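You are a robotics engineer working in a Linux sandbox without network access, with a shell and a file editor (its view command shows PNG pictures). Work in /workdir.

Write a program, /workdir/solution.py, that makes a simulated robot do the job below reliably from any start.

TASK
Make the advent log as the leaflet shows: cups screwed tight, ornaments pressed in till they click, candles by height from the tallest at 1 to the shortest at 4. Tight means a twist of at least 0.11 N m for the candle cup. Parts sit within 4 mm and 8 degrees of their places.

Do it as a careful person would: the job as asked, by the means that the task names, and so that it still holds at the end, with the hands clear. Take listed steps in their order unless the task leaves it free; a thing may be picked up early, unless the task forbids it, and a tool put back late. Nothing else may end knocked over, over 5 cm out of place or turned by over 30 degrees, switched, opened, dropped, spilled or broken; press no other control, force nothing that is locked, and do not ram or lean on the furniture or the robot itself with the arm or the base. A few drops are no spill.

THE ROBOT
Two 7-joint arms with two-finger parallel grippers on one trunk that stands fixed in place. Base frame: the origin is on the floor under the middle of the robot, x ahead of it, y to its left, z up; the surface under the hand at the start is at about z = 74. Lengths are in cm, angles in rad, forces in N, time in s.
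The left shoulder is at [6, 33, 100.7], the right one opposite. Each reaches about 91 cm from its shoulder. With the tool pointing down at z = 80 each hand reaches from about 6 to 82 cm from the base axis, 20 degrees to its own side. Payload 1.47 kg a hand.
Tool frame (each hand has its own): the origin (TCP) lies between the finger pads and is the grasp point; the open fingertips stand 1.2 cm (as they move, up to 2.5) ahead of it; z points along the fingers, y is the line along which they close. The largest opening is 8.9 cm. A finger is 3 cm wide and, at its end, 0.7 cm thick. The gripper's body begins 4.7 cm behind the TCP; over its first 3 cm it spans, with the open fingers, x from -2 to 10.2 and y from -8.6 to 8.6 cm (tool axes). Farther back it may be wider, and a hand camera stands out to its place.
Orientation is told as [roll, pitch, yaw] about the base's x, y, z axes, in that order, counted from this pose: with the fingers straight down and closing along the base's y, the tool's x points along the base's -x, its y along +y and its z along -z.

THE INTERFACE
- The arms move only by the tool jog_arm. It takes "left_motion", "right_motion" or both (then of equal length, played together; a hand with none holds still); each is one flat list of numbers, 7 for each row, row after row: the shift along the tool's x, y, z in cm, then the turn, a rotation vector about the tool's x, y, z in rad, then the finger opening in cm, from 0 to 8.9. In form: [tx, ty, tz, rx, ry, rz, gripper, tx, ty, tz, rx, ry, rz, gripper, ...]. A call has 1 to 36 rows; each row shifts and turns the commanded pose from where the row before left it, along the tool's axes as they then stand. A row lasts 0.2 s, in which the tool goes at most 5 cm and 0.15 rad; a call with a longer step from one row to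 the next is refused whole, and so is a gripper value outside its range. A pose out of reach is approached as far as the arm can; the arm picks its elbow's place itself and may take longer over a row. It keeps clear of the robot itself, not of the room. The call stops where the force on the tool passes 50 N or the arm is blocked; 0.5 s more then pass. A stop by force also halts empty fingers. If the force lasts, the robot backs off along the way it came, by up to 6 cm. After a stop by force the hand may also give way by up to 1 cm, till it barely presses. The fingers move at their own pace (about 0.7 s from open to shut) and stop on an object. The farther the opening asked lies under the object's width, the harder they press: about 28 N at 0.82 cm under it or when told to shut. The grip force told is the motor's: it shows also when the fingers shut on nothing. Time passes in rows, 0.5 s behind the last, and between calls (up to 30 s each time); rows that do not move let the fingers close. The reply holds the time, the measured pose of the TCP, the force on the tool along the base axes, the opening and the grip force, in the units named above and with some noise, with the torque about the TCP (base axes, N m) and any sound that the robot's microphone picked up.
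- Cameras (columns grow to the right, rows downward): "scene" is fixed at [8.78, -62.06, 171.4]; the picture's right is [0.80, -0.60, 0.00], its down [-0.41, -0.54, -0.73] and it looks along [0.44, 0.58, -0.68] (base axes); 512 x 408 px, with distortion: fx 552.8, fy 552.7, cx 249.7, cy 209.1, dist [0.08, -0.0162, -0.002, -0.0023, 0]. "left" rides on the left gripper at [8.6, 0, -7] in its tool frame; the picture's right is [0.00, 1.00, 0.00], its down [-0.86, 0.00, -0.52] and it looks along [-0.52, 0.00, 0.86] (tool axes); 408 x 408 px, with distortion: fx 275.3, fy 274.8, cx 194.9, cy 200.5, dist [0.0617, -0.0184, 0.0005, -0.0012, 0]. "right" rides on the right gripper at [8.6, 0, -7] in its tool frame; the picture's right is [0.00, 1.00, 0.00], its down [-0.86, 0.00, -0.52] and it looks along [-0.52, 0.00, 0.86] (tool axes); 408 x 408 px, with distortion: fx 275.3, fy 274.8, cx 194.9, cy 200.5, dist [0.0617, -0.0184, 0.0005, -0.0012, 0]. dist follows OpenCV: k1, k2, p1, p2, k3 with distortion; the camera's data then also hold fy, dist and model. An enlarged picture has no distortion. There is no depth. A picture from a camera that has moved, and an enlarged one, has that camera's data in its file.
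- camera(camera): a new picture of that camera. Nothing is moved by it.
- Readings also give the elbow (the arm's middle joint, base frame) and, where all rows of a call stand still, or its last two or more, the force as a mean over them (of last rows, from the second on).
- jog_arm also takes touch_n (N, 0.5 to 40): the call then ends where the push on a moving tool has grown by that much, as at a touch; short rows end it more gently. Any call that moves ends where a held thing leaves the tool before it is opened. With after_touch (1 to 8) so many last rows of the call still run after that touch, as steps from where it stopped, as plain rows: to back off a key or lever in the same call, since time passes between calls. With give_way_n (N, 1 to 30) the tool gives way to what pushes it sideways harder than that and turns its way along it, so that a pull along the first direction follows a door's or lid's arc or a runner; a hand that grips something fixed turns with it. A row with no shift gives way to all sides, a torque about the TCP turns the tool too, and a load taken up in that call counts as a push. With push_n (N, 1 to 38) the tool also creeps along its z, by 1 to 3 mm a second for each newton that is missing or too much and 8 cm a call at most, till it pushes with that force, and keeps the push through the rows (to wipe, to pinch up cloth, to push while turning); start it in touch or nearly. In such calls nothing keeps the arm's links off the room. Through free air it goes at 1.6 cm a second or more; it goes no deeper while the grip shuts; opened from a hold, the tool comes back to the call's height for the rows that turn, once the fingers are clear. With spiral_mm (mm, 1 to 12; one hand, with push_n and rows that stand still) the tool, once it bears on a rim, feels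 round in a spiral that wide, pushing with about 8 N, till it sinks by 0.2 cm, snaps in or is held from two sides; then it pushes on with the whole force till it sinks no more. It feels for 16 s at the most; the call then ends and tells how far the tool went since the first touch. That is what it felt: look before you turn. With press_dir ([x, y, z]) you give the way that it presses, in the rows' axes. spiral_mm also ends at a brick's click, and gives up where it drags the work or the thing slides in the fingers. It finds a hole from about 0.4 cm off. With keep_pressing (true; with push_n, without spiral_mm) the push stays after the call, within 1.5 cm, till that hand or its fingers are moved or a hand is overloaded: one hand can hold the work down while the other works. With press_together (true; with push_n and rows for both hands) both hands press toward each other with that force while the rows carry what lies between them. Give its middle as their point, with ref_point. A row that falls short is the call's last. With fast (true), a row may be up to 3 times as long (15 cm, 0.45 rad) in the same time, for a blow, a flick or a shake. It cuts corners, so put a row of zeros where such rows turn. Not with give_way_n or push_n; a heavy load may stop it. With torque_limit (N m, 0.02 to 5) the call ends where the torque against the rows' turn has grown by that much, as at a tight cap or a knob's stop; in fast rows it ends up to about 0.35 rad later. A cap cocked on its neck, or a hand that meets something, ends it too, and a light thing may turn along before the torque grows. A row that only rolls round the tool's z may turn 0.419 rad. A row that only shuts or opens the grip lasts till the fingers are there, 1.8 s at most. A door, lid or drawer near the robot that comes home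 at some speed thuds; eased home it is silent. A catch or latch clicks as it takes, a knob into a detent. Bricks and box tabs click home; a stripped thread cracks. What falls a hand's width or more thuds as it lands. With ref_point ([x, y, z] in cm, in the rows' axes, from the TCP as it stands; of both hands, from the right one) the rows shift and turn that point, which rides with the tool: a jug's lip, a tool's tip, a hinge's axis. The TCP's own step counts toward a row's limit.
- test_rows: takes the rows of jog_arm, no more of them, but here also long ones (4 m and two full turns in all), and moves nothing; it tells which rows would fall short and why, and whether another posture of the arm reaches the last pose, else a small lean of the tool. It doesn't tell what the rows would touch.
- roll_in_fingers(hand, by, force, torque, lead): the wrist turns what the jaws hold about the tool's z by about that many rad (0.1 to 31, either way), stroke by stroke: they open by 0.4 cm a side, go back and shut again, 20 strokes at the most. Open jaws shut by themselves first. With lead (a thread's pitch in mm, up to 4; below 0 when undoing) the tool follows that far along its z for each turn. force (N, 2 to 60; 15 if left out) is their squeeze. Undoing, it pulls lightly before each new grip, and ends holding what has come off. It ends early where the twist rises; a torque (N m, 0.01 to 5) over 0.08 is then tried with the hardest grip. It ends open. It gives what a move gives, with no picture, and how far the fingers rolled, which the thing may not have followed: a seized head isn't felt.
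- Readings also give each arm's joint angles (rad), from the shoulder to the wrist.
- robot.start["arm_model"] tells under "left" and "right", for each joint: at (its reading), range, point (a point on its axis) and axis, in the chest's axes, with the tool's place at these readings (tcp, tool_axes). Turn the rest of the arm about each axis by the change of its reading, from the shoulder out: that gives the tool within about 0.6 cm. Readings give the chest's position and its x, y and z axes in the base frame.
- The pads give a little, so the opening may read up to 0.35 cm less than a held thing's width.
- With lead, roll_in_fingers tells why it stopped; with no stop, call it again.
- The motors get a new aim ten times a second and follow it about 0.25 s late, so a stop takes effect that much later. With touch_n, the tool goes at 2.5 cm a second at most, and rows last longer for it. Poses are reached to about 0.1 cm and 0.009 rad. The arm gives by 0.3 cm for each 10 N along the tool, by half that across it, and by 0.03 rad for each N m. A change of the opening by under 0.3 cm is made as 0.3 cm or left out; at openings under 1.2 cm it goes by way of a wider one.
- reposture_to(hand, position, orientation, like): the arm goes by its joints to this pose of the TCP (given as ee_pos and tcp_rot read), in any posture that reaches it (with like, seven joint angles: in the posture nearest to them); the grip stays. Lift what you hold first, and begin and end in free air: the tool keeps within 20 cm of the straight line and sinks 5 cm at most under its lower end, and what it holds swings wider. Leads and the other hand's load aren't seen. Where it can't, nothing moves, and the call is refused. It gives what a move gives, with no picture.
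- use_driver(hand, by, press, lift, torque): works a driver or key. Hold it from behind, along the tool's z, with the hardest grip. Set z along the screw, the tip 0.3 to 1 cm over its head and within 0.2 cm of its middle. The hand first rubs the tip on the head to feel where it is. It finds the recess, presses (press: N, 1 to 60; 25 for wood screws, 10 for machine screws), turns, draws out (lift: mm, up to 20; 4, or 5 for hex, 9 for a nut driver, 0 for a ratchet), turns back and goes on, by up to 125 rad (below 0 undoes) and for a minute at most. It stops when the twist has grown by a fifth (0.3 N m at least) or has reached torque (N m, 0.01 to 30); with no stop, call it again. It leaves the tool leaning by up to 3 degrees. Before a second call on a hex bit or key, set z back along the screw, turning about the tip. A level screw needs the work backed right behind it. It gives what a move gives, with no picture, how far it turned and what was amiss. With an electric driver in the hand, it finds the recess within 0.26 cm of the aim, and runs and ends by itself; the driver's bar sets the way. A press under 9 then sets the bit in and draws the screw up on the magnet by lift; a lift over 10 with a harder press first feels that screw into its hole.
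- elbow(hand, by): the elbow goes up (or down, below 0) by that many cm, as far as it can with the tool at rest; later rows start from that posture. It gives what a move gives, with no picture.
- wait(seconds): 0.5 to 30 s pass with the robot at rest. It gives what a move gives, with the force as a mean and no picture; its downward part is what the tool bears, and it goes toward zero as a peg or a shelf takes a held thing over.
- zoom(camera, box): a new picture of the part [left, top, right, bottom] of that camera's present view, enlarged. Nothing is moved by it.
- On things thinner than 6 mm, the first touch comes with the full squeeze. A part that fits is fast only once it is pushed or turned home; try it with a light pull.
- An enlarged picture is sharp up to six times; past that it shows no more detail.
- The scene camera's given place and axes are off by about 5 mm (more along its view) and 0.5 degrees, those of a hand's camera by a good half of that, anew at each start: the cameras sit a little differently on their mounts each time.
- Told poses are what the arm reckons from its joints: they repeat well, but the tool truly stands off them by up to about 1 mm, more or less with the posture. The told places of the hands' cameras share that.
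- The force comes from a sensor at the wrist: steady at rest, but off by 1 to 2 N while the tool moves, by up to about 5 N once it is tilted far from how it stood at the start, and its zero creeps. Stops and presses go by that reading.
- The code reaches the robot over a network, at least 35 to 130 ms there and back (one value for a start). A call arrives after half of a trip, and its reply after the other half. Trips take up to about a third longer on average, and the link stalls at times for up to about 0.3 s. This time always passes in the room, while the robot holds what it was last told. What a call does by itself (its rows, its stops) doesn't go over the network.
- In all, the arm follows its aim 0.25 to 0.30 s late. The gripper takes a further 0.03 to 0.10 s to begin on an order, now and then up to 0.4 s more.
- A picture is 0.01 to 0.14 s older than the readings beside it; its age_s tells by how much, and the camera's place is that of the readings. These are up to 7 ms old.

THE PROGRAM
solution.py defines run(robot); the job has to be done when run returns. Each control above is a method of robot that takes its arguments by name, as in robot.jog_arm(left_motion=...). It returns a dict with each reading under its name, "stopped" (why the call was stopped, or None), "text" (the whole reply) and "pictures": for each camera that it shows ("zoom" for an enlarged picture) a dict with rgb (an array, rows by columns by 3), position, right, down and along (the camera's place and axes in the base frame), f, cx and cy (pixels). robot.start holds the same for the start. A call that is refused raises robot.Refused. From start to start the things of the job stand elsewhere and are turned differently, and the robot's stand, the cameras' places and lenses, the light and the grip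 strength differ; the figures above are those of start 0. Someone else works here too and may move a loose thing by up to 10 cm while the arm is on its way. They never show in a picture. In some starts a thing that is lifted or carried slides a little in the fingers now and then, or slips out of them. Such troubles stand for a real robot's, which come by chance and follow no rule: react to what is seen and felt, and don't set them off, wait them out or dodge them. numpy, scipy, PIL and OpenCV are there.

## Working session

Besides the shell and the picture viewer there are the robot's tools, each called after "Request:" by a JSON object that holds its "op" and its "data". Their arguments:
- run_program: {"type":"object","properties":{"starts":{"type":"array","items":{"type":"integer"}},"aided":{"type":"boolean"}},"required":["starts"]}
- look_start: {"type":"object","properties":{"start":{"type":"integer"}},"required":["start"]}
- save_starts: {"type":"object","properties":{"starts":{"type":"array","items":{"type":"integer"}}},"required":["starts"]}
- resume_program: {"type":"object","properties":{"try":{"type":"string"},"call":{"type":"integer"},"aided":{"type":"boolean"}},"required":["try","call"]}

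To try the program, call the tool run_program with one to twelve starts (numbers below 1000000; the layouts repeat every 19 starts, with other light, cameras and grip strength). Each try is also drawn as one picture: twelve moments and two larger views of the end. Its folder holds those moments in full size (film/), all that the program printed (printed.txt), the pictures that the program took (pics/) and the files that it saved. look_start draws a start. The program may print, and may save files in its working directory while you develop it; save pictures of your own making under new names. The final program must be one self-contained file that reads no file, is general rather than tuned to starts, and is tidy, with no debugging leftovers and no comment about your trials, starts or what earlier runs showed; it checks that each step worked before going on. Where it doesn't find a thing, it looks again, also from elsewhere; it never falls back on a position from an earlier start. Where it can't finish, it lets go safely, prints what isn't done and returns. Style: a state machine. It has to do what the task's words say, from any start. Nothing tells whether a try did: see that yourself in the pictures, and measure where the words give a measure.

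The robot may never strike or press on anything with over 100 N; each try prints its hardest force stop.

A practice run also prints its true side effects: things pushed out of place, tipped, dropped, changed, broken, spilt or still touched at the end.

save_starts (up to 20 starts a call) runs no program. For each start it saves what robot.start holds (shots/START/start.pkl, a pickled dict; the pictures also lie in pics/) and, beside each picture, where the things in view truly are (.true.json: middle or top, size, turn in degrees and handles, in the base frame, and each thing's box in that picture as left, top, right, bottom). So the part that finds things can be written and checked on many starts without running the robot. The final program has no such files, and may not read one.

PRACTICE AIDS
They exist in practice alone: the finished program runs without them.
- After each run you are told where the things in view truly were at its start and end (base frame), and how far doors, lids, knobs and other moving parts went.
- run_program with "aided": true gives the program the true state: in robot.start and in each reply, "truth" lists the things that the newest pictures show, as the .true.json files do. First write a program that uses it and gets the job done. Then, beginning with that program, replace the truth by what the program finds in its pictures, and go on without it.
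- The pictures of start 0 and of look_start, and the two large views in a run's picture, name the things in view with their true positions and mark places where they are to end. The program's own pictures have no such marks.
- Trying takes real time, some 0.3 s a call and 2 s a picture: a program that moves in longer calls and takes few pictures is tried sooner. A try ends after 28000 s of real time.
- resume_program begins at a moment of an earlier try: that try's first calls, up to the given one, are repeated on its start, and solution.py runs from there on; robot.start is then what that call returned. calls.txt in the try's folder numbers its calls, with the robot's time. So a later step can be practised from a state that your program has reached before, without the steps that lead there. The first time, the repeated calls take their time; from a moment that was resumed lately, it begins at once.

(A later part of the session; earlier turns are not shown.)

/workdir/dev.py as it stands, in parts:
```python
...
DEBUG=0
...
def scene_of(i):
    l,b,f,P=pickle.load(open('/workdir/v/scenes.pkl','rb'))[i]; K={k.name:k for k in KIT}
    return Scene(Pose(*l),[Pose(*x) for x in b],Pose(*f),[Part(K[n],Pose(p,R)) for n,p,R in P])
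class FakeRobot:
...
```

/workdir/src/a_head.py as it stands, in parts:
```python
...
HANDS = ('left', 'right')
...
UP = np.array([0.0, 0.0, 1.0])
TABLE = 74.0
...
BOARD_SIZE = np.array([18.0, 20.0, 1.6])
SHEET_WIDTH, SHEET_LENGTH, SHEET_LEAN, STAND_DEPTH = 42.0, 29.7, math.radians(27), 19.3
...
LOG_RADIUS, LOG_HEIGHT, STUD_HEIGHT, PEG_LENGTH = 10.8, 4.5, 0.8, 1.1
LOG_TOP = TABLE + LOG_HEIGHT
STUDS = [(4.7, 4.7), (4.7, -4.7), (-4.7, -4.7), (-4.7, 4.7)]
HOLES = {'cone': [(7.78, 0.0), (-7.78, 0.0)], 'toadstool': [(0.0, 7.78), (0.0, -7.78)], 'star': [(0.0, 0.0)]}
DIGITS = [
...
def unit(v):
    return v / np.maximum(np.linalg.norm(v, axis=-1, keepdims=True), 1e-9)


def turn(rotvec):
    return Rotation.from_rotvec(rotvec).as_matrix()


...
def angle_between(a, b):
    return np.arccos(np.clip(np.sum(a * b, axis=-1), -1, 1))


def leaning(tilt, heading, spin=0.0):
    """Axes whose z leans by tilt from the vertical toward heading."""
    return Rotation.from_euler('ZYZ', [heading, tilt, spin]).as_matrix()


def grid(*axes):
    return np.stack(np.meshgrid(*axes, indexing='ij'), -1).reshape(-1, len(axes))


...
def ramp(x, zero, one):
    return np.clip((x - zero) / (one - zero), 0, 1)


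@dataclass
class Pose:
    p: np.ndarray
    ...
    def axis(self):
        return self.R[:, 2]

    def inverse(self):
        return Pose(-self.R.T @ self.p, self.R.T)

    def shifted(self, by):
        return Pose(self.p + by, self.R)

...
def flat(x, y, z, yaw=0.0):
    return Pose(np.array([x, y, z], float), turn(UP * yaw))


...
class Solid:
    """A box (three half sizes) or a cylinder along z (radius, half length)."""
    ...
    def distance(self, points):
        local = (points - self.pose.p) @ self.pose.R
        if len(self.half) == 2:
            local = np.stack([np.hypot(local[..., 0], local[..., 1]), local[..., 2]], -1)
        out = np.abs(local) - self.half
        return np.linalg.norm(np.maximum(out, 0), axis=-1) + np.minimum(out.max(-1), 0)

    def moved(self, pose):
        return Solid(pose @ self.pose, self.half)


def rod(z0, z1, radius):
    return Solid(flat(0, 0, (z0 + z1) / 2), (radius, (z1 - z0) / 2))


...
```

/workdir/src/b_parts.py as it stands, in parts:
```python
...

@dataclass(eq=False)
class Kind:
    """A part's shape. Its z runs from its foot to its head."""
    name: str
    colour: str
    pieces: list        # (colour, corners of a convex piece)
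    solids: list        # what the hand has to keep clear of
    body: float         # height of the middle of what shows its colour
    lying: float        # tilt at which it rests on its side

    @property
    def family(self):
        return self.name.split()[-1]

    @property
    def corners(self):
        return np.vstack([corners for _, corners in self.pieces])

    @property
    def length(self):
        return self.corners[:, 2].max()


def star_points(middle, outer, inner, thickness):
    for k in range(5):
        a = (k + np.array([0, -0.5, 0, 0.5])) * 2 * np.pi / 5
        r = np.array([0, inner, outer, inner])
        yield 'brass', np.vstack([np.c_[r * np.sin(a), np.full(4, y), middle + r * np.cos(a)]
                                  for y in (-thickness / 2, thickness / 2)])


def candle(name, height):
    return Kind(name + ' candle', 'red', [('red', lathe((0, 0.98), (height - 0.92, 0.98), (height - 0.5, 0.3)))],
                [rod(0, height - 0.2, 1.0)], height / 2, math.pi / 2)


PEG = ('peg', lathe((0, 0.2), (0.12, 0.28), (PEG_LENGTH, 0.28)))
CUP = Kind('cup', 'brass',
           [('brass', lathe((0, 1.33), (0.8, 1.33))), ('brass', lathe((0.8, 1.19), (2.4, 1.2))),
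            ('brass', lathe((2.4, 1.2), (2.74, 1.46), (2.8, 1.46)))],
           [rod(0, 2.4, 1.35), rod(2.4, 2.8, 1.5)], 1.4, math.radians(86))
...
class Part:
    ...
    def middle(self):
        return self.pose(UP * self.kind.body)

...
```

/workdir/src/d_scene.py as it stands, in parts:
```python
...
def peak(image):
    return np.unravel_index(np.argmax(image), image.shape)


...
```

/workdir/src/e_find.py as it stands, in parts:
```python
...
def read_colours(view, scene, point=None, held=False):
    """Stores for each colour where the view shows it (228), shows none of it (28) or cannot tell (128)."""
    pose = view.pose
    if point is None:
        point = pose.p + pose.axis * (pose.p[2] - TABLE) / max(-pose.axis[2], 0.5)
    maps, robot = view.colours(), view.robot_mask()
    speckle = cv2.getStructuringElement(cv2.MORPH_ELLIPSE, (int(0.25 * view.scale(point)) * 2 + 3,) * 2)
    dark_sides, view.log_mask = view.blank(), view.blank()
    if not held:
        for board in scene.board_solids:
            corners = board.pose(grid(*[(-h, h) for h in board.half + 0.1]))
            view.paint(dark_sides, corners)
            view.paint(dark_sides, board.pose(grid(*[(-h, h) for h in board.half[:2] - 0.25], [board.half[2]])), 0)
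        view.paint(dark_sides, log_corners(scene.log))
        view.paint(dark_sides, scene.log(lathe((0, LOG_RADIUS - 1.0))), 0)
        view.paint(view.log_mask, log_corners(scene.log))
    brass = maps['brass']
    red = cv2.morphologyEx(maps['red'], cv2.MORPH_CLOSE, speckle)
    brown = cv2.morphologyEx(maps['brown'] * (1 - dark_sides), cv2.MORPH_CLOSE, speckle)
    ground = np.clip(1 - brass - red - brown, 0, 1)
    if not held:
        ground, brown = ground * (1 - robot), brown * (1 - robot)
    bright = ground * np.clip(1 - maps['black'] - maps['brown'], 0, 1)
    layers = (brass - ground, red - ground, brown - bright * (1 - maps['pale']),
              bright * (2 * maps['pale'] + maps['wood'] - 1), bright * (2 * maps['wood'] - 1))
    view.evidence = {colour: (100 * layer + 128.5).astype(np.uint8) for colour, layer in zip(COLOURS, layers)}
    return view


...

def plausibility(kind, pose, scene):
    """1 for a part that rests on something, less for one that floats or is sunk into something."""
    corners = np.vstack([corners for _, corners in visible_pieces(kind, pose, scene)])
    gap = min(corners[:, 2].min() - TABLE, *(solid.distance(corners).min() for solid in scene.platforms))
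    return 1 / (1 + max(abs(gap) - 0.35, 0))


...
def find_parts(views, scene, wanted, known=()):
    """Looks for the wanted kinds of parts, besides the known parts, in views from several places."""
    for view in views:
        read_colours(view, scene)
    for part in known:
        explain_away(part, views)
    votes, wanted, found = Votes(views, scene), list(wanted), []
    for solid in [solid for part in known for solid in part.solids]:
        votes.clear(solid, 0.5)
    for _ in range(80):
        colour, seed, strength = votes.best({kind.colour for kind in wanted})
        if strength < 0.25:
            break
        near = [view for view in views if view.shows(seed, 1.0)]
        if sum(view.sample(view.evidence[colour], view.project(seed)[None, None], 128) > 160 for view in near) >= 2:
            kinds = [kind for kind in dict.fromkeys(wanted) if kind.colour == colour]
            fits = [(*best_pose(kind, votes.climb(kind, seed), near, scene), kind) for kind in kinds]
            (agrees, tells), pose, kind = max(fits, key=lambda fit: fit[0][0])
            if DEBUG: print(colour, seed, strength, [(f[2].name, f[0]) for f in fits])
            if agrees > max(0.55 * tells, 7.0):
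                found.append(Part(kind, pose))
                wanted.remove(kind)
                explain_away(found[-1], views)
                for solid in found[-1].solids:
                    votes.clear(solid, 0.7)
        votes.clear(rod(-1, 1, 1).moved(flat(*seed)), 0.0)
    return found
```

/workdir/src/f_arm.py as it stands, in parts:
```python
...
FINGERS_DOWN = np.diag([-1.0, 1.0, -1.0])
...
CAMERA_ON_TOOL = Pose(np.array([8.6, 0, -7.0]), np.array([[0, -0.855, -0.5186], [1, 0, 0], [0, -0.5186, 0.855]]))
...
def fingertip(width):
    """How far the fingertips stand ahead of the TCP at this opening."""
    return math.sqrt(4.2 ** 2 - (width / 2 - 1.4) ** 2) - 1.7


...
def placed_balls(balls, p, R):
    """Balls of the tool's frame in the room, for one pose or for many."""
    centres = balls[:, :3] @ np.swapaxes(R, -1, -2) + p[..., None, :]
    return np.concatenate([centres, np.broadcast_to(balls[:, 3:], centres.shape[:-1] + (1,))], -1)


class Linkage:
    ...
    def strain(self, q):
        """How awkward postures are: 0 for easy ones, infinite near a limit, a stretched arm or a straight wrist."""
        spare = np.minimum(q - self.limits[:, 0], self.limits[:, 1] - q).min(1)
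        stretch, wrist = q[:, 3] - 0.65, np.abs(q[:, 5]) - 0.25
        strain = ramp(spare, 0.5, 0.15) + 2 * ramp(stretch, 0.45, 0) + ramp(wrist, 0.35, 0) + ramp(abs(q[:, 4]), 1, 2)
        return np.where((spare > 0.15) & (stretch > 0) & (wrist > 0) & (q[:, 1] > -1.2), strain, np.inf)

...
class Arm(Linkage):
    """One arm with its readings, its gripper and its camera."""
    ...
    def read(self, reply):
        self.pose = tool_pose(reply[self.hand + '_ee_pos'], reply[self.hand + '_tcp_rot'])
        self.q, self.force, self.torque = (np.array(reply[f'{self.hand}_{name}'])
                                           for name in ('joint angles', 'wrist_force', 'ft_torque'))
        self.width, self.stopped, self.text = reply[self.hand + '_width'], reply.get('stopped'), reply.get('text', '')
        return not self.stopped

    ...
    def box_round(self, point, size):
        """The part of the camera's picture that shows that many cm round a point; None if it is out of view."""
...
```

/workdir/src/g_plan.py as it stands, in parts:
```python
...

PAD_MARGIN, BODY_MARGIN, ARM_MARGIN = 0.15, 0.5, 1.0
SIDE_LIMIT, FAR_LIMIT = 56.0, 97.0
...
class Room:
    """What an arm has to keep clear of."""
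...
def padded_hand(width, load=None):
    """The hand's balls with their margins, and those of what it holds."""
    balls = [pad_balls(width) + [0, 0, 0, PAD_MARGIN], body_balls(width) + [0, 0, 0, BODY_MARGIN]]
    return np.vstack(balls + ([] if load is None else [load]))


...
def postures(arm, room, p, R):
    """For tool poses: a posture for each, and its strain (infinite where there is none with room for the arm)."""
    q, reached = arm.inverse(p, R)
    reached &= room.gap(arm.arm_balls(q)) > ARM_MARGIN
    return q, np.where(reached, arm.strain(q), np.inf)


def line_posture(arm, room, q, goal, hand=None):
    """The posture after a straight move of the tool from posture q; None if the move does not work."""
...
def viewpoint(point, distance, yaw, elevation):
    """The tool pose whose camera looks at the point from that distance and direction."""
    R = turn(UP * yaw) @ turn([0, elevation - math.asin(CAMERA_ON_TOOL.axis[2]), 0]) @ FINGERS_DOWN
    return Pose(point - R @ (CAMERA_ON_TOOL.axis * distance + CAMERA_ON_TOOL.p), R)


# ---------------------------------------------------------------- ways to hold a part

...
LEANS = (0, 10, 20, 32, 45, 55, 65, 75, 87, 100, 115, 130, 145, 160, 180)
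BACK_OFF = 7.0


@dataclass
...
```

```bash
cd /workdir
python3 - <<'E'
import re
p='/workdir/src/e_find.py'; s=open(p).read()
s=s.replace("            if DEBUG: print(colour, seed, strength, [(f[2].name, f[0]) for f in fits])\n","")
s=s.replace("""            (agrees, tells), pose, kind = max(fits, key=lambda fit: fit[0][0])
            if agrees > max(0.55 * tells, 7.0):
""","""            seen, pose, kind = max(fits, key=lambda fit: fit[0][0])
            if convincing(seen, 7.0):
""")
s=s.replace('''def plausibility(''','''def convincing(seen, area=1.5):
    agrees, tells = seen
    return agrees > max(0.55 * tells, area)


def plausibility(''')
s=s.replace("""    layers = (brass - ground, red - ground, brown - bright * (1 - maps['pale']),
""","""    ground = bright if held else ground
    layers = (brass - ground, red - ground, brown - bright * (1 - maps['pale']),
""")
open(p,'w').write(s)

p='/workdir/src/d_scene.py'; s=open(p).read()
s=s[:s.index('@dataclass\nclass Scene:')]+'''@dataclass(eq=False)
class Slot:
    """A place on the log and the state of the work there."""
    name: str
    kind: Kind
    seat: Pose
    part: Part = None
    fast: bool = False


def leaflet_slots():
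    """All slots, in the order of the leaflet's steps."""
    slots = [Slot(f'cup {k + 1}', CUP, flat(*stud, 0)) for k, stud in enumerate(STUDS)]
    slots += [Slot(kind.name, kind, flat(*hole, -PEG_LENGTH, np.pi / 2))
              for kind in (CONE, TOADSTOOL, STAR) for hole in HOLES[kind.name]]
    return slots + [Slot(kind.name, kind, flat(*stud, CUP_FLOOR)) for kind, stud in zip(CANDLES, STUDS)]


@dataclass
class Scene:
    """Where everything was last seen."""
    log: Pose = None
    boards: list = field(default_factory=list)
    leaflet: Pose = None
    parts: list = field(default_factory=list)
    slots: list = field(default_factory=leaflet_slots)

    @property
    def board_solids(self):
        return [Solid(board.shifted(UP * BOARD_SIZE[2] / 2), BOARD_SIZE / 2) for board in self.boards]

    @property
    def leaflet_solids(self):
        return stand_solids(self.leaflet, SHEET_WIDTH / 2 + 0.5) if self.leaflet else []

    @property
    def platforms(self):
        return [rod(-LOG_HEIGHT, 0, LOG_RADIUS).moved(self.log), *self.board_solids] if self.log else []

    def solids(self, without=None):
        parts = [solid for part in self.parts if part is not without for solid in part.solids]
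        return self.platforms + self.leaflet_solids + parts

    def seat(self, slot):
        return self.log @ slot.seat

    def move_log(self, log):
        """What stands on the log goes with it."""
        for part in self.parts:
            if self.floor_under(part.pose.p, -1.0) == LOG_TOP:
                part.pose = log @ self.log.inverse() @ part.pose
        self.log = log

    def floor_under(self, point, margin=0.0):
        """The height of the table, a board or the log at that place, or within the margin of it."""
        x, y = point[:2]
        tops = [solid.pose.p[2] + solid.half[-1] for solid in self.platforms
                if solid.distance(np.array([x, y, solid.pose.p[2]])) < margin]
        return max(tops, default=TABLE)
'''
s=s.replace('''@dataclass(eq=False)
class Slot:''','''def stand_solids(leaflet, half_width):
    sheet = leaflet @ Pose(np.zeros(3), turn([0, SHEET_LEAN, 0])) @ flat(1.5, 0, SHEET_LENGTH / 2)
    return [Solid(sheet, (1.9, half_width, SHEET_LENGTH / 2)),
            Solid(leaflet @ flat(STAND_DEPTH / 2, 0, 0), (STAND_DEPTH / 2, half_width, 0.3))]


@dataclass(eq=False)
class Slot:''')
open(p,'w').write(s)
p='/workdir/src/a_head.py'; s=open(p).read()
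s=s.replace("LOG_TOP = TABLE + LOG_HEIGHT\n","LOG_TOP = TABLE + LOG_HEIGHT\nCUP_FLOOR, CUP_RIM, THREAD_LENGTH, THREAD_LEAD = 1.2, 2.8, 0.3, 0.1\n")
open(p,'w').write(s)
E
python3 - <<'E'
p='/workdir/src/g_plan.py'; s=open(p).read()
s=s[:s.index('# ---------------------------------------------------------------- ways to hold a part')]+'''def sight_gaps(room, balls, point, eyes):
    """How far the lines of sight from the eyes to the point pass from things and from the robot's balls."""
    lines = point + unit(eyes - point)[:, None] * np.geomspace(1.5, 18, 14)[:, None]
    gaps = [solid.distance(lines) for solid in room.solids]
    gaps.append((cdist(lines.reshape(-1, 3), balls[:, :3]) - balls[:, 3]).min(1).reshape(lines.shape[:2]))
    return np.min(gaps, (0, 2))


def best_viewpoint(arm, room, point, seen_from, distances):
    """(cost, posture) for a clear look at the point, across the lines along which it has been seen."""
    poses = [arm.pose] + [viewpoint(point, *way) for way in itertools.product(
        distances, np.radians(np.arange(0, 360, 15)), np.radians((25, 38, 52, 68)))]
    p, R = np.array([pose.p for pose in poses]), np.array([pose.R for pose in poses])
    q, cost = postures(arm, room, p, R)
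    q[0], cost[0] = arm.q, 0 if arm.box_round(point, 1) else np.inf
    eyes = p + R @ CAMERA_ON_TOOL.p
    cost += np.linalg.norm(eyes - point, axis=1) / 20 + 0.4 * np.abs(q - arm.q).max(1) + 0.5 * (np.arange(len(q)) > 0)
    cost += 6 * ramp(sight_gaps(room, room.balls, point, eyes), 1.0, 0.0)
    cost += np.where(room.gap(placed_balls(padded_hand(arm.width), p, R)) > 2, 0, np.inf)
    for eye in seen_from:
        cost += 5 * (unit(eyes - point) @ unit(eye - point)) ** 2
    return cost.min(), q[cost.argmin()]


# ---------------------------------------------------------------- ways to hold a part

SPINS = np.radians(np.arange(0, 360, 15))
LEANS = (0, 7, 14, 22, 32, 45, 55, 63, 69, 75, 83, 92, 103, 115, 130, 145, 160, 180)
BACK_OFF = 7.0


@dataclass
class Grip:
    """A place on a part where the pads can close."""
    height: float
    width: float
    depths: tuple           # how far the fingertips may reach past it
    spins: tuple = None     # from which sides, in degrees; None for all
    cost: float = 0.0


def grips_of(kind):
    if kind is STAR:
        return [Grip(8.3, 0.79, (1.0, 2.0), (0, 180)), Grip(9.12, 4.87, (0.15, 0.28, 0.8), (90, 270), 1.0),
                Grip(4.4, 0.55, (0.35, 1.0), None, 1.0), Grip(1.7, 1.55, (0.3, 0.55, 1.0), None, 1.5)]
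    if kind in CANDLES:
        return [Grip(max(kind.length - 2.6, 3.0), 1.97, (0.5, 1.0, 1.6))]
    return [{CUP: Grip(2.7, 2.9, (0.6, 1.2, 1.9)), CONE: Grip(2.5, 2.88, (0.5, 0.85, 1.2)),
             TOADSTOOL: Grip(3.2, 3.28, (0.5, 1.0, 1.5))}[kind]]


@dataclass
class Holds:
    """Tool poses in a part's frame: one row for each way to hold it, one column for each spin round its axis."""
    p: np.ndarray
    R: np.ndarray
    width: np.ndarray
    cost: np.ndarray

    @property
    def lean(self):
        return angle_between(self.R[:, 0, :, 2], -UP)

    def pose(self, index):
        return Pose(self.p[index], self.R[index])


@functools.cache
def holds_of(kind):
    poses, widths, costs = [], [], []
    for grip in grips_of(kind):
        sides = np.where(np.isin(np.degrees(SPINS).round(), grip.spins) | (grip.spins is None), 0, np.inf)
        for lean, side, depth, off in itertools.product(LEANS, (0, np.pi), grip.depths, (0, -0.3, 0.3, -0.7, 0.7)):
            if not (lean in (0, 180) and (side or off)):
                R = turn([0, math.radians(lean), 0]) @ FINGERS_DOWN @ turn(UP * side)
                poses.append(Pose(UP * grip.height - R @ [off, 0, fingertip(grip.width) - depth], R))
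                widths.append(grip.width)
                costs.append(sides + grip.cost + 0.4 / depth + abs(off) + min(lean, 90) / 25)
    spins = turn(np.outer(SPINS, UP))
    holds = Holds(np.einsum('sij,hj->hsi', spins, [pose.p for pose in poses]),
                  spins @ np.array([pose.R for pose in poses])[:, None], np.array(widths), np.array(costs))
    for width in set(widths):
        rows = holds.width == width
        balls = placed_balls(padded_hand(width + 0.6), holds.p[rows], holds.R[rows])
        gap = np.min([solid.distance(balls[..., :3]) for solid in kind.solids], 0) - balls[..., 3]
        holds.cost[rows] += np.where(gap.min(-1) > -0.05, 0, np.inf)
    return holds


class Station:
    """What each hold costs one arm with the part in one pose, and the posture and opening that go with it."""

    def __init__(self, arm, room, kind, pose, wanted):
        self.arm, self.room, self.kind, self.pose, self.holds = arm, room, kind, pose, holds_of(kind)
        p, R = pose(self.holds.p), pose.R @ self.holds.R
        self.cost, self.opening = np.full(p.shape[:2], np.inf), np.zeros(p.shape[:2])
        self.q = np.zeros((*p.shape[:2], 7))
        wanted = (wanted & np.isfinite(self.holds.cost) & (R[..., 2, 2] < 0.06)
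                  & (np.linalg.norm(p - 24 * R[..., 2] - arm.shoulder, axis=-1) < 74))
        for width in set(self.holds.width):
            rows = wanted & (self.holds.width == width)[:, None]
            rows[rows] = Room([]).gap(placed_balls(padded_hand(width), p[rows], R[rows])) > 0
            shut = room.gap(placed_balls(padded_hand(width), p[rows], R[rows]))
            rows[rows], shut = shut > 0, shut[shut > 0]
            for play, price in ((0.7, 1.5), (1.5, 0.0)):
                gap = np.minimum(shut, room.gap(placed_balls(padded_hand(width + play), p[rows], R[rows])))
                cost = np.where(gap > 0, price + 1.5 * ramp(gap, 0.5, 0), np.inf)
                self.opening[rows] = np.where(cost < self.cost[rows], width + play, self.opening[rows])
                self.cost[rows] = np.minimum(cost, self.cost[rows])
        rows = np.isfinite(self.cost)
        if rows.any():
            self.q[rows], strain = postures(arm, room, p[rows], R[rows])
            self.cost[rows] += strain

    def tool(self, index):
        return self.pose @ self.holds.pose(index)

    def before(self, index):
        """The posture from which the open hand comes in along its axis; None if it cannot."""
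        tool = self.tool(index)
        return line_posture(self.arm, self.room, self.q[index], tool.shifted(-BACK_OFF * tool.axis),
                            padded_hand(self.opening[index]))

    def above(self, index):
        """The posture with the part lifted clear; None if it cannot be lifted."""
        return line_posture(self.arm, self.room, self.q[index], self.tool(index).shifted(UP * lift_of(self.kind)),
                            padded_hand(self.holds.width[index[0]]))

    def works(self, index):
        if self.before(index) is None or self.above(index) is None:
            self.cost[index] = np.inf
        return np.isfinite(self.cost[index])


def lift_of(kind):
    return 3.2 if kind in CANDLES else 2.4


# ---------------------------------------------------------------- choosing the next move

@dataclass
class Goal:
    """A pose to bring a part to."""
    pose: Pose
    depth: float = 0.0      # how far it has then sunk into a hole or a cup, or over a stud
    slot: Slot = None
    lean: float = np.pi     # how far the hand may lean from the part's axis


@dataclass
class Transfer:
    cost: float
    part: Part
    goal: Goal
    pick: Station
    take: tuple
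    place: Station
    put: tuple


def best_transfer(part, goal, pick):
    """The cheapest hold that works both where the part is and at its goal; None if there is none."""
    rows = np.isfinite(pick.cost).any(1) & (pick.holds.lean < goal.lean)
    if not rows.any():
        return None
    place = Station(pick.arm, pick.room, part.kind, goal.pose, rows[:, None])
    keyed = part.kind is STAR and (goal.slot or not goal.depth)
    spins = np.arange(len(SPINS))
    extra = np.where(bool(keyed) & ((spins[:, None] - spins) % (len(SPINS) // 2) > 0), np.inf, 0)
    extra = extra + 0.1 * np.abs(pick.q[:, :, None, 6] - place.q[:, None, :, 6])
    for _ in range(60):
        cost = (pick.cost + pick.holds.cost)[:, :, None] + place.cost[:, None, :] + extra
        hold, take, put = peak(-cost)
        if not np.isfinite(cost[hold, take, put]):
            break
        if pick.works((hold, take)) and place.works((hold, put)):
            return Transfer(cost[hold, take, put], part, goal, pick, (hold, take), place, (hold, put))
    return None


class Planner:
    """Finds a part's next move: to its slot, else to stand upright elsewhere, else to lie better."""

    def __init__(self, scene, rooms, part):
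        self.scene, self.rooms, self.part, self.kind = scene, rooms, part, part.kind

    def picks(self, pose):
        return [Station(arm, room, self.kind, pose, True) for arm, room in self.rooms.items()]

    def vacant(self, pose):
        return all(np.linalg.norm((part.pose.p - pose.p)[:2]) > 2 for part in self.scene.parts if part is not self.part)

    def slot_goals(self, _):
        rise, depth = {'cup': (THREAD_LENGTH, STUD_HEIGHT - THREAD_LENGTH),
                       'candle': (0, CUP_RIM - CUP_FLOOR)}.get(self.kind.family, (PEG_LENGTH - PEG_ENTRY, PEG_ENTRY))
        return [Goal(self.scene.seat(slot).shifted(UP * rise), depth, slot, 0.6 if self.kind is CUP else np.pi)
                for slot in self.scene.slots if slot.kind is self.kind and not slot.part
                and (self.kind in CANDLES or self.vacant(self.scene.seat(slot)))]

    def free_spot(self, arm):
        spots = grid(np.arange(36, 50, 2.0), np.arange(6, 40, 2.0) * arm.side, [TABLE + 1])
        room = np.min([solid.distance(spots) for solid in self.rooms[arm].solids], 0)
        return spots[np.argmax(np.minimum(room, 11) - 0.1 * np.linalg.norm(spots - [46, 20 * arm.side, TABLE], axis=1))]

    def upright_goals(self, arm):
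        if self.kind.family in ('cup', 'candle'):
            return [Goal(flat(*self.free_spot(arm)[:2], TABLE))]
        holes = [self.scene.seat(slot) for slot in self.scene.slots if slot.kind.name in HOLES]
        return [Goal(hole.shifted(UP * (PEG_LENGTH - PEG_ENTRY)), PEG_ENTRY) for hole in holes if self.vacant(hole)]

    def lying_goals(self, arm):
        goals, spot = [], self.free_spot(arm)
        for heading in np.radians(np.arange(0, 360, 45)):
            R = leaning(self.kind.lying, heading, np.pi / 2)
            foot = spot - R[:, 2] * self.kind.length / 2
            goals.append(Goal(Pose(np.append(foot[:2], TABLE - (self.kind.corners @ R[2]).min()), R)))
        return goals

    def transfers(self, picks, goals_for):
        found = (best_transfer(self.part, goal, pick) for pick in picks if np.isfinite(pick.cost).any()
                 for goal in goals_for(pick.arm))
        return sorted(filter(None, found), key=lambda transfer: transfer.cost)

    def best(self, level):
        """The cheapest move to a goal of that level from which a better level can be reached."""
        levels = (self.slot_goals, self.upright_goals, self.lying_goals)
        for transfer in self.transfers(self.start, levels[level]):
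            if level == 0:
                return transfer
            onward = self.picks(self.resting(transfer))
            if any(self.transfers(onward, goals_for) for goals_for in levels[:level]):
                return transfer
        return None

    @functools.cached_property
    def start(self):
        return self.picks(self.part.frame)

    def resting(self, transfer):
        return left_at(transfer).frame


def left_at(transfer):
    """The part as it will rest at its goal."""
    pose = transfer.place.tool(transfer.put) @ transfer.place.holds.pose(transfer.take).inverse()
    if transfer.goal.depth == PEG_ENTRY:
        pose = pose.shifted(UP * (PEG_ENTRY - PEG_LENGTH + 0.1))
    return Part(transfer.part.kind, pose)
'''
s=s.replace("BACK_OFF = 7.0\n","BACK_OFF = 7.0\nPEG_ENTRY = 0.6\n").replace("PAD_MARGIN, BODY_MARGIN, ARM_MARGIN = 0.15, 0.5, 1.0","PAD_MARGIN, BODY_MARGIN, ARM_MARGIN = 0.1, 0.4, 1.0")
open(p,'w').write(s)
p='/workdir/src/f_arm.py'; s=open(p).read()
s=s.replace("q[:, 3] - 0.65","q[:, 3] - 0.58")
open(p,'w').write(s)
E
cat > t13.py <<'E'
from dev import *
for i in map(int,sys.argv[1:]):
    sc=scene_of(i); rb=FakeRobot(i); arms=[Arm(rb,h) for h in HANDS]; t0=time.time()
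    print('layout',i,sc.log.p[:2])
    for fam in ('cup','cone','toadstool','star','candle'):
        for step in range(12):
            todo=[p for p in sc.parts if p.kind.family==fam and not any(s.part is p for s in sc.slots)]
            if not todo: break
            PL=[Planner(sc,{a:Room(sc.solids(p)) for a in arms},p) for p in sorted(todo,key=lambda p:-p.tilt)]
            best=next((t for level in range(3) for pl in PL if (t:=pl.best(level))),None)
            if not best:
                for pl in PL: print('   NONE',fam,pl.part.middle.round(),round(np.degrees(pl.part.tilt)),[(k.arm.hand,np.unique(np.degrees(k.holds.lean[np.isfinite(k.cost).any(1)]).round()).tolist()) for k in pl.start])
                for p in todo: sc.parts.remove(p)
                break
            p=best.part; H=best.pick.holds; g=best.goal
            if p.tilt>.1 or H.lean[best.take[0]]>.3 or best.cost>6 or not g.slot: print('  ',p.kind.name,p.middle.round(),round(np.degrees(p.tilt)),best.pick.arm.hand,'->','SLOT' if g.slot else 'hole' if g.depth else 'up' if g.pose.axis[2]>.9 else 'lie',g.pose.p[:2].round(),'lean',round(np.degrees(H.lean[best.take[0]])),'w',H.width[best.take[0]],'cost %.1f = %.1f %.1f %.1f'%(best.cost,H.cost[best.take],best.pick.cost[best.take],best.place.cost[best.put]))
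            p.pose=left_at(best).pose
            if g.slot: g.slot.part=p; p.pose=sc.seat(g.slot)
    print('   %.1f s'%(time.time()-t0))
E
(python3 t13.py 0 1 2 3 4 5 6 7 8 9 > v/a.txt 2>&1 &  python3 t13.py 10 11 12 13 14 15 16 17 18 > v/b.txt 2>&1; wait); cat v/a.txt v/b.txt
```

```text
layout 0 [66.118  6.504]
   toadstool [ 60. -23.  78.] 0 right -> SLOT [66. 14.] lean 22 w 3.28 cost 1.4 = 1.3 0.0 0.0
   20.7 s
layout 1 [59.832 -6.976]
   cup [48. 14. 75.] 88 right -> SLOT [65. -2.] lean 32 w 2.9 cost 3.3 = 2.6 0.5 0.0
   cup [ 71. -24.  76.] 83 right -> lie [ 38. -17.] lean 92 w 2.9 cost 4.7 = 4.3 0.0 0.3
   cup [ 38. -18.  75.] 86 right -> SLOT [55. -2.] lean 22 w 2.9 cost 3.7 = 2.2 1.3 0.0
   cone [ 53. -20.  75.] 107 right -> lie [ 38. -14.] lean 92 w 2.88 cost 4.4 = 4.4 0.0 0.0
   cone [ 40. -16.  75.] 105 right -> SLOT [52. -7.] lean 69 w 2.88 cost 6.0 = 3.6 1.1 1.1
   17.5 s
layout 2 [62.356  8.912]
   cup [ 75. -25.  75.] 84 right -> lie [ 38. -11.] lean 92 w 2.9 cost 4.6 = 4.3 0.0 0.1
   cup [ 38. -12.  75.] 86 right -> SLOT [67. 13.] lean 22 w 2.9 cost 3.8 = 2.2 1.5 0.0
   toadstool [ 46. -22.  76.] 101 right -> SLOT [62.  1.] lean 45 w 3.28 cost 3.9 = 3.3 0.4 0.1
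   19.2 s
layout 3 [59.027 -5.796]
   cup [ 68. -44.  76.] 77 right -> SLOT [64. -1.] lean 32 w 2.9 cost 3.5 = 2.6 0.8 0.0
   cup [57. 30. 75.] 87 left -> up [40. 20.] lean 55 w 2.9 cost 4.3 = 3.6 0.0 0.5
   cone [ 52. -43.  75.] 108 right -> SLOT [67. -6.] lean 45 w 2.88 cost 5.4 = 2.9 1.3 1.0
   toadstool [ 44. -25.  75.] 156 right -> lie [ 38. -18.] lean 130 w 3.28 cost 5.4 = 4.4 0.4 0.4
   toadstool [ 38. -21.  76.] 99 right -> SLOT [59.  2.] lean 45 w 3.28 cost 4.4 = 3.3 0.9 0.0
   23.1 s
layout 4 [62.336  3.142]
   cup [ 80. -29.  76.] 80 right -> lie [40. -7.] lean 92 w 2.9 cost 4.7 = 4.3 0.2 0.0
   cup [40. -8. 75.] 86 right -> SLOT [66. -2.] lean 22 w 2.9 cost 3.8 = 2.2 1.5 0.0
   cone [ 46. -20.  75.] 107 right -> SLOT [61. -4.] lean 69 w 2.88 cost 5.8 = 3.6 1.3 0.9
   toadstool [ 56. -34.  75.] 127 right -> lie [ 44. -22.] lean 75 w 3.28 cost 4.5 = 4.5 0.0 0.0
   toadstool [ 44. -19.  76.] 99 left -> SLOT [70.  1.] lean 45 w 3.28 cost 4.3 = 3.3 0.8 0.0
   17.0 s
layout 5 [60.098 -0.744]
   cup [ 74. -21.  75.] 86 right -> lie [ 38. -11.] lean 103 w 2.9 cost 6.7 = 5.0 1.5 0.0
   cup [ 38. -12.  75.] 86 right -> SLOT [56.  4.] lean 22 w 2.9 cost 3.9 = 2.2 1.5 0.0
   cone [ 47. -21.  75.] 88 right -> SLOT [52. -0.] lean 75 w 2.88 cost 5.5 = 4.1 1.0 0.3
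   cone [ 75. -34.  75.] 109 right -> lie [ 42. -18.] lean 115 w 2.88 cost 4.5 = 4.4 0.0 0.0
   cone [ 40. -20.  75.] 105 left -> hole [59. -8.] lean 69 w 2.88 cost 6.0 = 3.6 1.1 1.0
   25.9 s
layout 6 [63.996 -7.113]
   cone [ 83. -43.  75.] 108 right -> lie [ 44. -17.] lean 115 w 2.88 cost 6.2 = 4.4 1.7 0.0
   cone [ 44. -20.  75.] 105 right -> SLOT [63.  1.] lean 63 w 2.88 cost 6.0 = 3.3 1.6 1.0
   NONE cone [ 78. -30.  75.] 110 [('left', []), ('right', [])]
   short candle [77. 26. 78.] 0 left -> SLOT [ 69. -11.] lean 22 w 1.97 cost 1.3 = 1.3 0.0 0.0
   15.3 s
layout 7 [52.834  8.224]
   cup [57. 45. 76.] 75 left -> lie [39. 25.] lean 69 w 2.9 cost 3.7 = 3.4 0.0 0.2
   cup [40. 26. 75.] 86 left -> SLOT [49. 14.] lean 32 w 2.9 cost 3.7 = 2.6 0.9 0.0
   cone [ 78. -22.  75.] 108 right -> lie [ 42. -26.] lean 115 w 2.88 cost 5.4 = 4.4 0.9 0.0
   cone [ 40. -24.  75.] 105 left -> SLOT [60.  6.] lean 45 w 2.88 cost 5.1 = 2.9 1.1 1.0
   26.2 s
layout 8 [59.506  2.622]
   cup [ 79. -19.  75.] 84 right -> lie [ 40. -23.] lean 103 w 2.9 cost 5.8 = 4.6 1.1 0.0
   cup [ 40. -24.  75.] 86 right -> SLOT [55.  8.] lean 22 w 2.9 cost 3.3 = 2.2 1.0 0.0
   toadstool [ 52. -19.  75.] 127 right -> lie [ 44. -18.] lean 115 w 3.28 cost 4.6 = 4.4 0.0 0.0
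   toadstool [ 44. -21.  76.] 99 right -> SLOT [60. 10.] lean 45 w 3.28 cost 5.0 = 2.6 2.0 0.3
   17.8 s
layout 9 [65.253  4.997]
   cup [53. 26. 75.] 87 left -> SLOT [70.  0.] lean 32 w 2.9 cost 4.9 = 2.6 2.1 0.0
   cup [ 74. -29.  77.] 0 right -> SLOT [70. 10.] lean 22 w 2.9 cost 1.3 = 1.2 0.0 0.0
   cone [67. -8. 76.] 77 right -> SLOT [57.  5.] lean 69 w 2.88 cost 4.9 = 3.2 0.4 1.2
   cone [ 83. -23.  75.] 107 right -> lie [ 44. -17.] lean 115 w 2.88 cost 7.0 = 4.4 2.4 0.0
   cone [ 44. -20.  75.] 105 right -> SLOT [73.  5.] lean 45 w 2.88 cost 6.5 = 2.9 2.0 1.1
   toadstool [ 54. -10.  76.] 99 right -> SLOT [65. -3.] lean 63 w 3.28 cost 6.5 = 4.0 1.4 0.9
   9.6 s
layout 10 [63.5    4.738]
   cup [ 78. -22.  75.] 86 right -> lie [ 43. -21.] lean 103 w 2.9 cost 4.7 = 4.3 0.1 0.1
   cup [ 42. -20.  75.] 86 left -> SLOT [68.  0.] lean 22 w 2.9 cost 2.4 = 2.2 0.1 0.0
   cone [ 59. -10.  75.] 108 right -> SLOT [63. 13.] lean 83 w 2.88 cost 8.3 = 4.1 0.4 3.6
   toadstool [ 59. -29.  78.] 0 right -> SLOT [71.  5.] lean 22 w 3.28 cost 1.4 = 1.3 0.0 0.0
   NONE star [70. -5. 76.] 77 [('left', []), ('right', [69.0, 75.0, 83.0, 92.0, 103.0])]
   19.6 s
layout 11 [59.379  5.104]
   cup [ 74. -28.  76.] 83 right -> lie [ 37. -20.] lean 83 w 2.9 cost 4.4 = 4.0 0.2 0.2
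   cup [ 38. -20.  75.] 86 left -> up [38. 20.] lean 63 w 2.9 cost 4.9 = 3.5 0.4 0.7
   star [70. -8. 75.] 92 right -> SLOT [59.  5.] lean 92 w 4.87 cost 11.1 = 6.3 1.4 3.1
   26.0 s
layout 12 [62.959 -1.615]
   cone [ 64. -38.  75.] 109 right -> SLOT [55. -2.] lean 55 w 2.88 cost 8.3 = 3.3 3.3 1.5
   NONE star [ 69. -15.  76.] 79 [('left', []), ('right', [92.0, 103.0])]
   20.7 s
layout 13 [64.842  3.843]
   cup [54. 19. 76.] 39 right -> SLOT [60.  9.] lean 0 w 2.9 cost 0.6 = 0.2 0.4 0.0
   cup [63. 40. 75.] 86 left -> lie [43. 19.] lean 69 w 2.9 cost 3.6 = 3.4 0.0 0.1
   cup [44. 20. 75.] 86 left -> SLOT [70.  8.] lean 32 w 2.9 cost 3.4 = 2.6 0.6 0.0
   toadstool [ 50. -23.  76.] 97 right -> SLOT [65. -4.] lean 32 w 3.28 cost 3.2 = 2.4 0.6 0.0
   star [ 86. -24.  75.] 93 right -> lie [ 48. -24.] lean 103 w 1.55 cost 8.7 = 6.4 1.2 0.8
   star [ 42. -18.  75.] 93 right -> SLOT [65.  4.] lean 83 w 4.87 cost 10.2 = 6.4 2.0 1.3
   17.5 s
layout 14 [61.515  8.51 ]
   cup [46. 27. 75.] 86 right -> SLOT [66. 13.] lean 22 w 2.9 cost 2.8 = 2.2 0.5 0.0
   cup [ 75. -21.  76.] 82 right -> lie [ 37. -19.] lean 83 w 2.9 cost 5.3 = 4.3 0.8 0.2
   cup [ 38. -18.  75.] 86 left -> SLOT [57. 13.] lean 32 w 2.9 cost 3.6 = 2.6 0.9 0.0
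   NONE cone [49. -8. 75.] 88 [('left', []), ('right', [])]
   toadstool [ 49. -25.  76.] 100 left -> SLOT [61. 16.] lean 45 w 3.28 cost 4.9 = 2.9 1.7 0.2
   13.9 s
layout 15 [61.292 -1.32 ]
   cup [ 74. -32.  75.] 84 right -> lie [ 37. -20.] lean 83 w 2.9 cost 4.6 = 4.0 0.4 0.2
   cup [ 38. -20.  75.] 86 left -> up [40. 20.] lean 69 w 2.9 cost 5.3 = 3.7 0.6 0.8
   cone [ 62. -37.  75.] 109 right -> SLOT [54. -0.] lean 75 w 2.88 cost 7.4 = 4.1 2.9 0.3
   star [ 74. -19.  75.] 93 right -> lie [ 38. -25.] lean 92 w 0.55 cost 10.2 = 6.0 2.5 1.7
   star [ 38. -17.  75.] 93 right -> SLOT [61. -1.] lean 83 w 4.87 cost 9.8 = 6.4 1.6 1.4
   26.8 s
layout 16 [59.858 -6.966]
   cup [ 69. -20.  76.] 45 right -> SLOT [ 65. -12.] lean 0 w 2.9 cost 0.4 = 0.3 0.1 0.0
   cup [54. 11. 76.] 83 left -> up [40. 22.] lean 45 w 2.9 cost 3.3 = 2.8 0.3 0.0
   cone [ 47. -30.  75.] 108 left -> SLOT [52. -7.] lean 45 w 2.88 cost 6.2 = 2.9 2.2 1.0
   star [ 49. -21.  75.] 92 left -> SLOT [60. -7.] lean 83 w 4.87 cost 10.3 = 7.3 1.3 1.3
   22.8 s
layout 17 [68.69  3.31]
   cup [ 80. -16.  75.] 90 right -> lie [ 40. -23.] lean 75 w 2.9 cost 7.6 = 4.4 3.0 0.1
   cup [ 40. -22.  75.] 86 right -> SLOT [74. -1.] lean 22 w 2.9 cost 3.0 = 2.2 0.8 0.0
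   cone [ 51. -13.  75.] 87 right -> SLOT [61.  3.] lean 69 w 2.88 cost 4.8 = 3.9 0.8 0.0
   cone [ 66. -27.  78.] 0 right -> SLOT [76.  4.] lean 22 w 2.88 cost 3.0 = 1.7 0.7 0.5
   toadstool [ 52. -18.  75.] 157 right -> lie [ 44. -18.] lean 115 w 3.28 cost 5.4 = 5.1 0.1 0.1
   toadstool [ 44. -21.  76.] 99 right -> SLOT [69. -4.] lean 45 w 3.28 cost 4.2 = 3.3 0.6 0.1
   toadstool [ 62. -31.  76.] 102 right -> lie [ 46. -22.] lean 115 w 3.28 cost 5.8 = 4.4 1.3 0.0
   toadstool [ 43. -19.  76.] 99 left -> SLOT [68. 11.] lean 45 w 3.28 cost 3.6 = 3.3 0.0 0.2
   star [ 72. -21.  83.] 0 right -> SLOT [69.  3.] lean 22 w 0.79 cost 1.3 = 1.3 0.0 0.0
   tall candle [74. 22. 79.] 0 left -> SLOT [74. -1.] lean 22 w 1.97 cost 1.3 = 1.3 0.0 0.0
   13.4 s
layout 18 [57.08   0.294]
   cup [ 69. -39.  75.] 83 right -> up [ 40. -20.] lean 45 w 2.9 cost 3.3 = 2.8 0.4 0.0
   cone [ 72. -10.  75.] 107 right -> lie [ 40. -23.] lean 92 w 2.88 cost 4.6 = 4.4 0.0 0.0
   cone [ 40. -20.  75.] 105 right -> SLOT [49.  0.] lean 63 w 2.88 cost 5.6 = 3.3 1.4 0.8
   NONE toadstool [ 74. -25.  75.] 176 [('left', []), ('right', [130.0, 160.0, 180.0])]
   26.3 s
```

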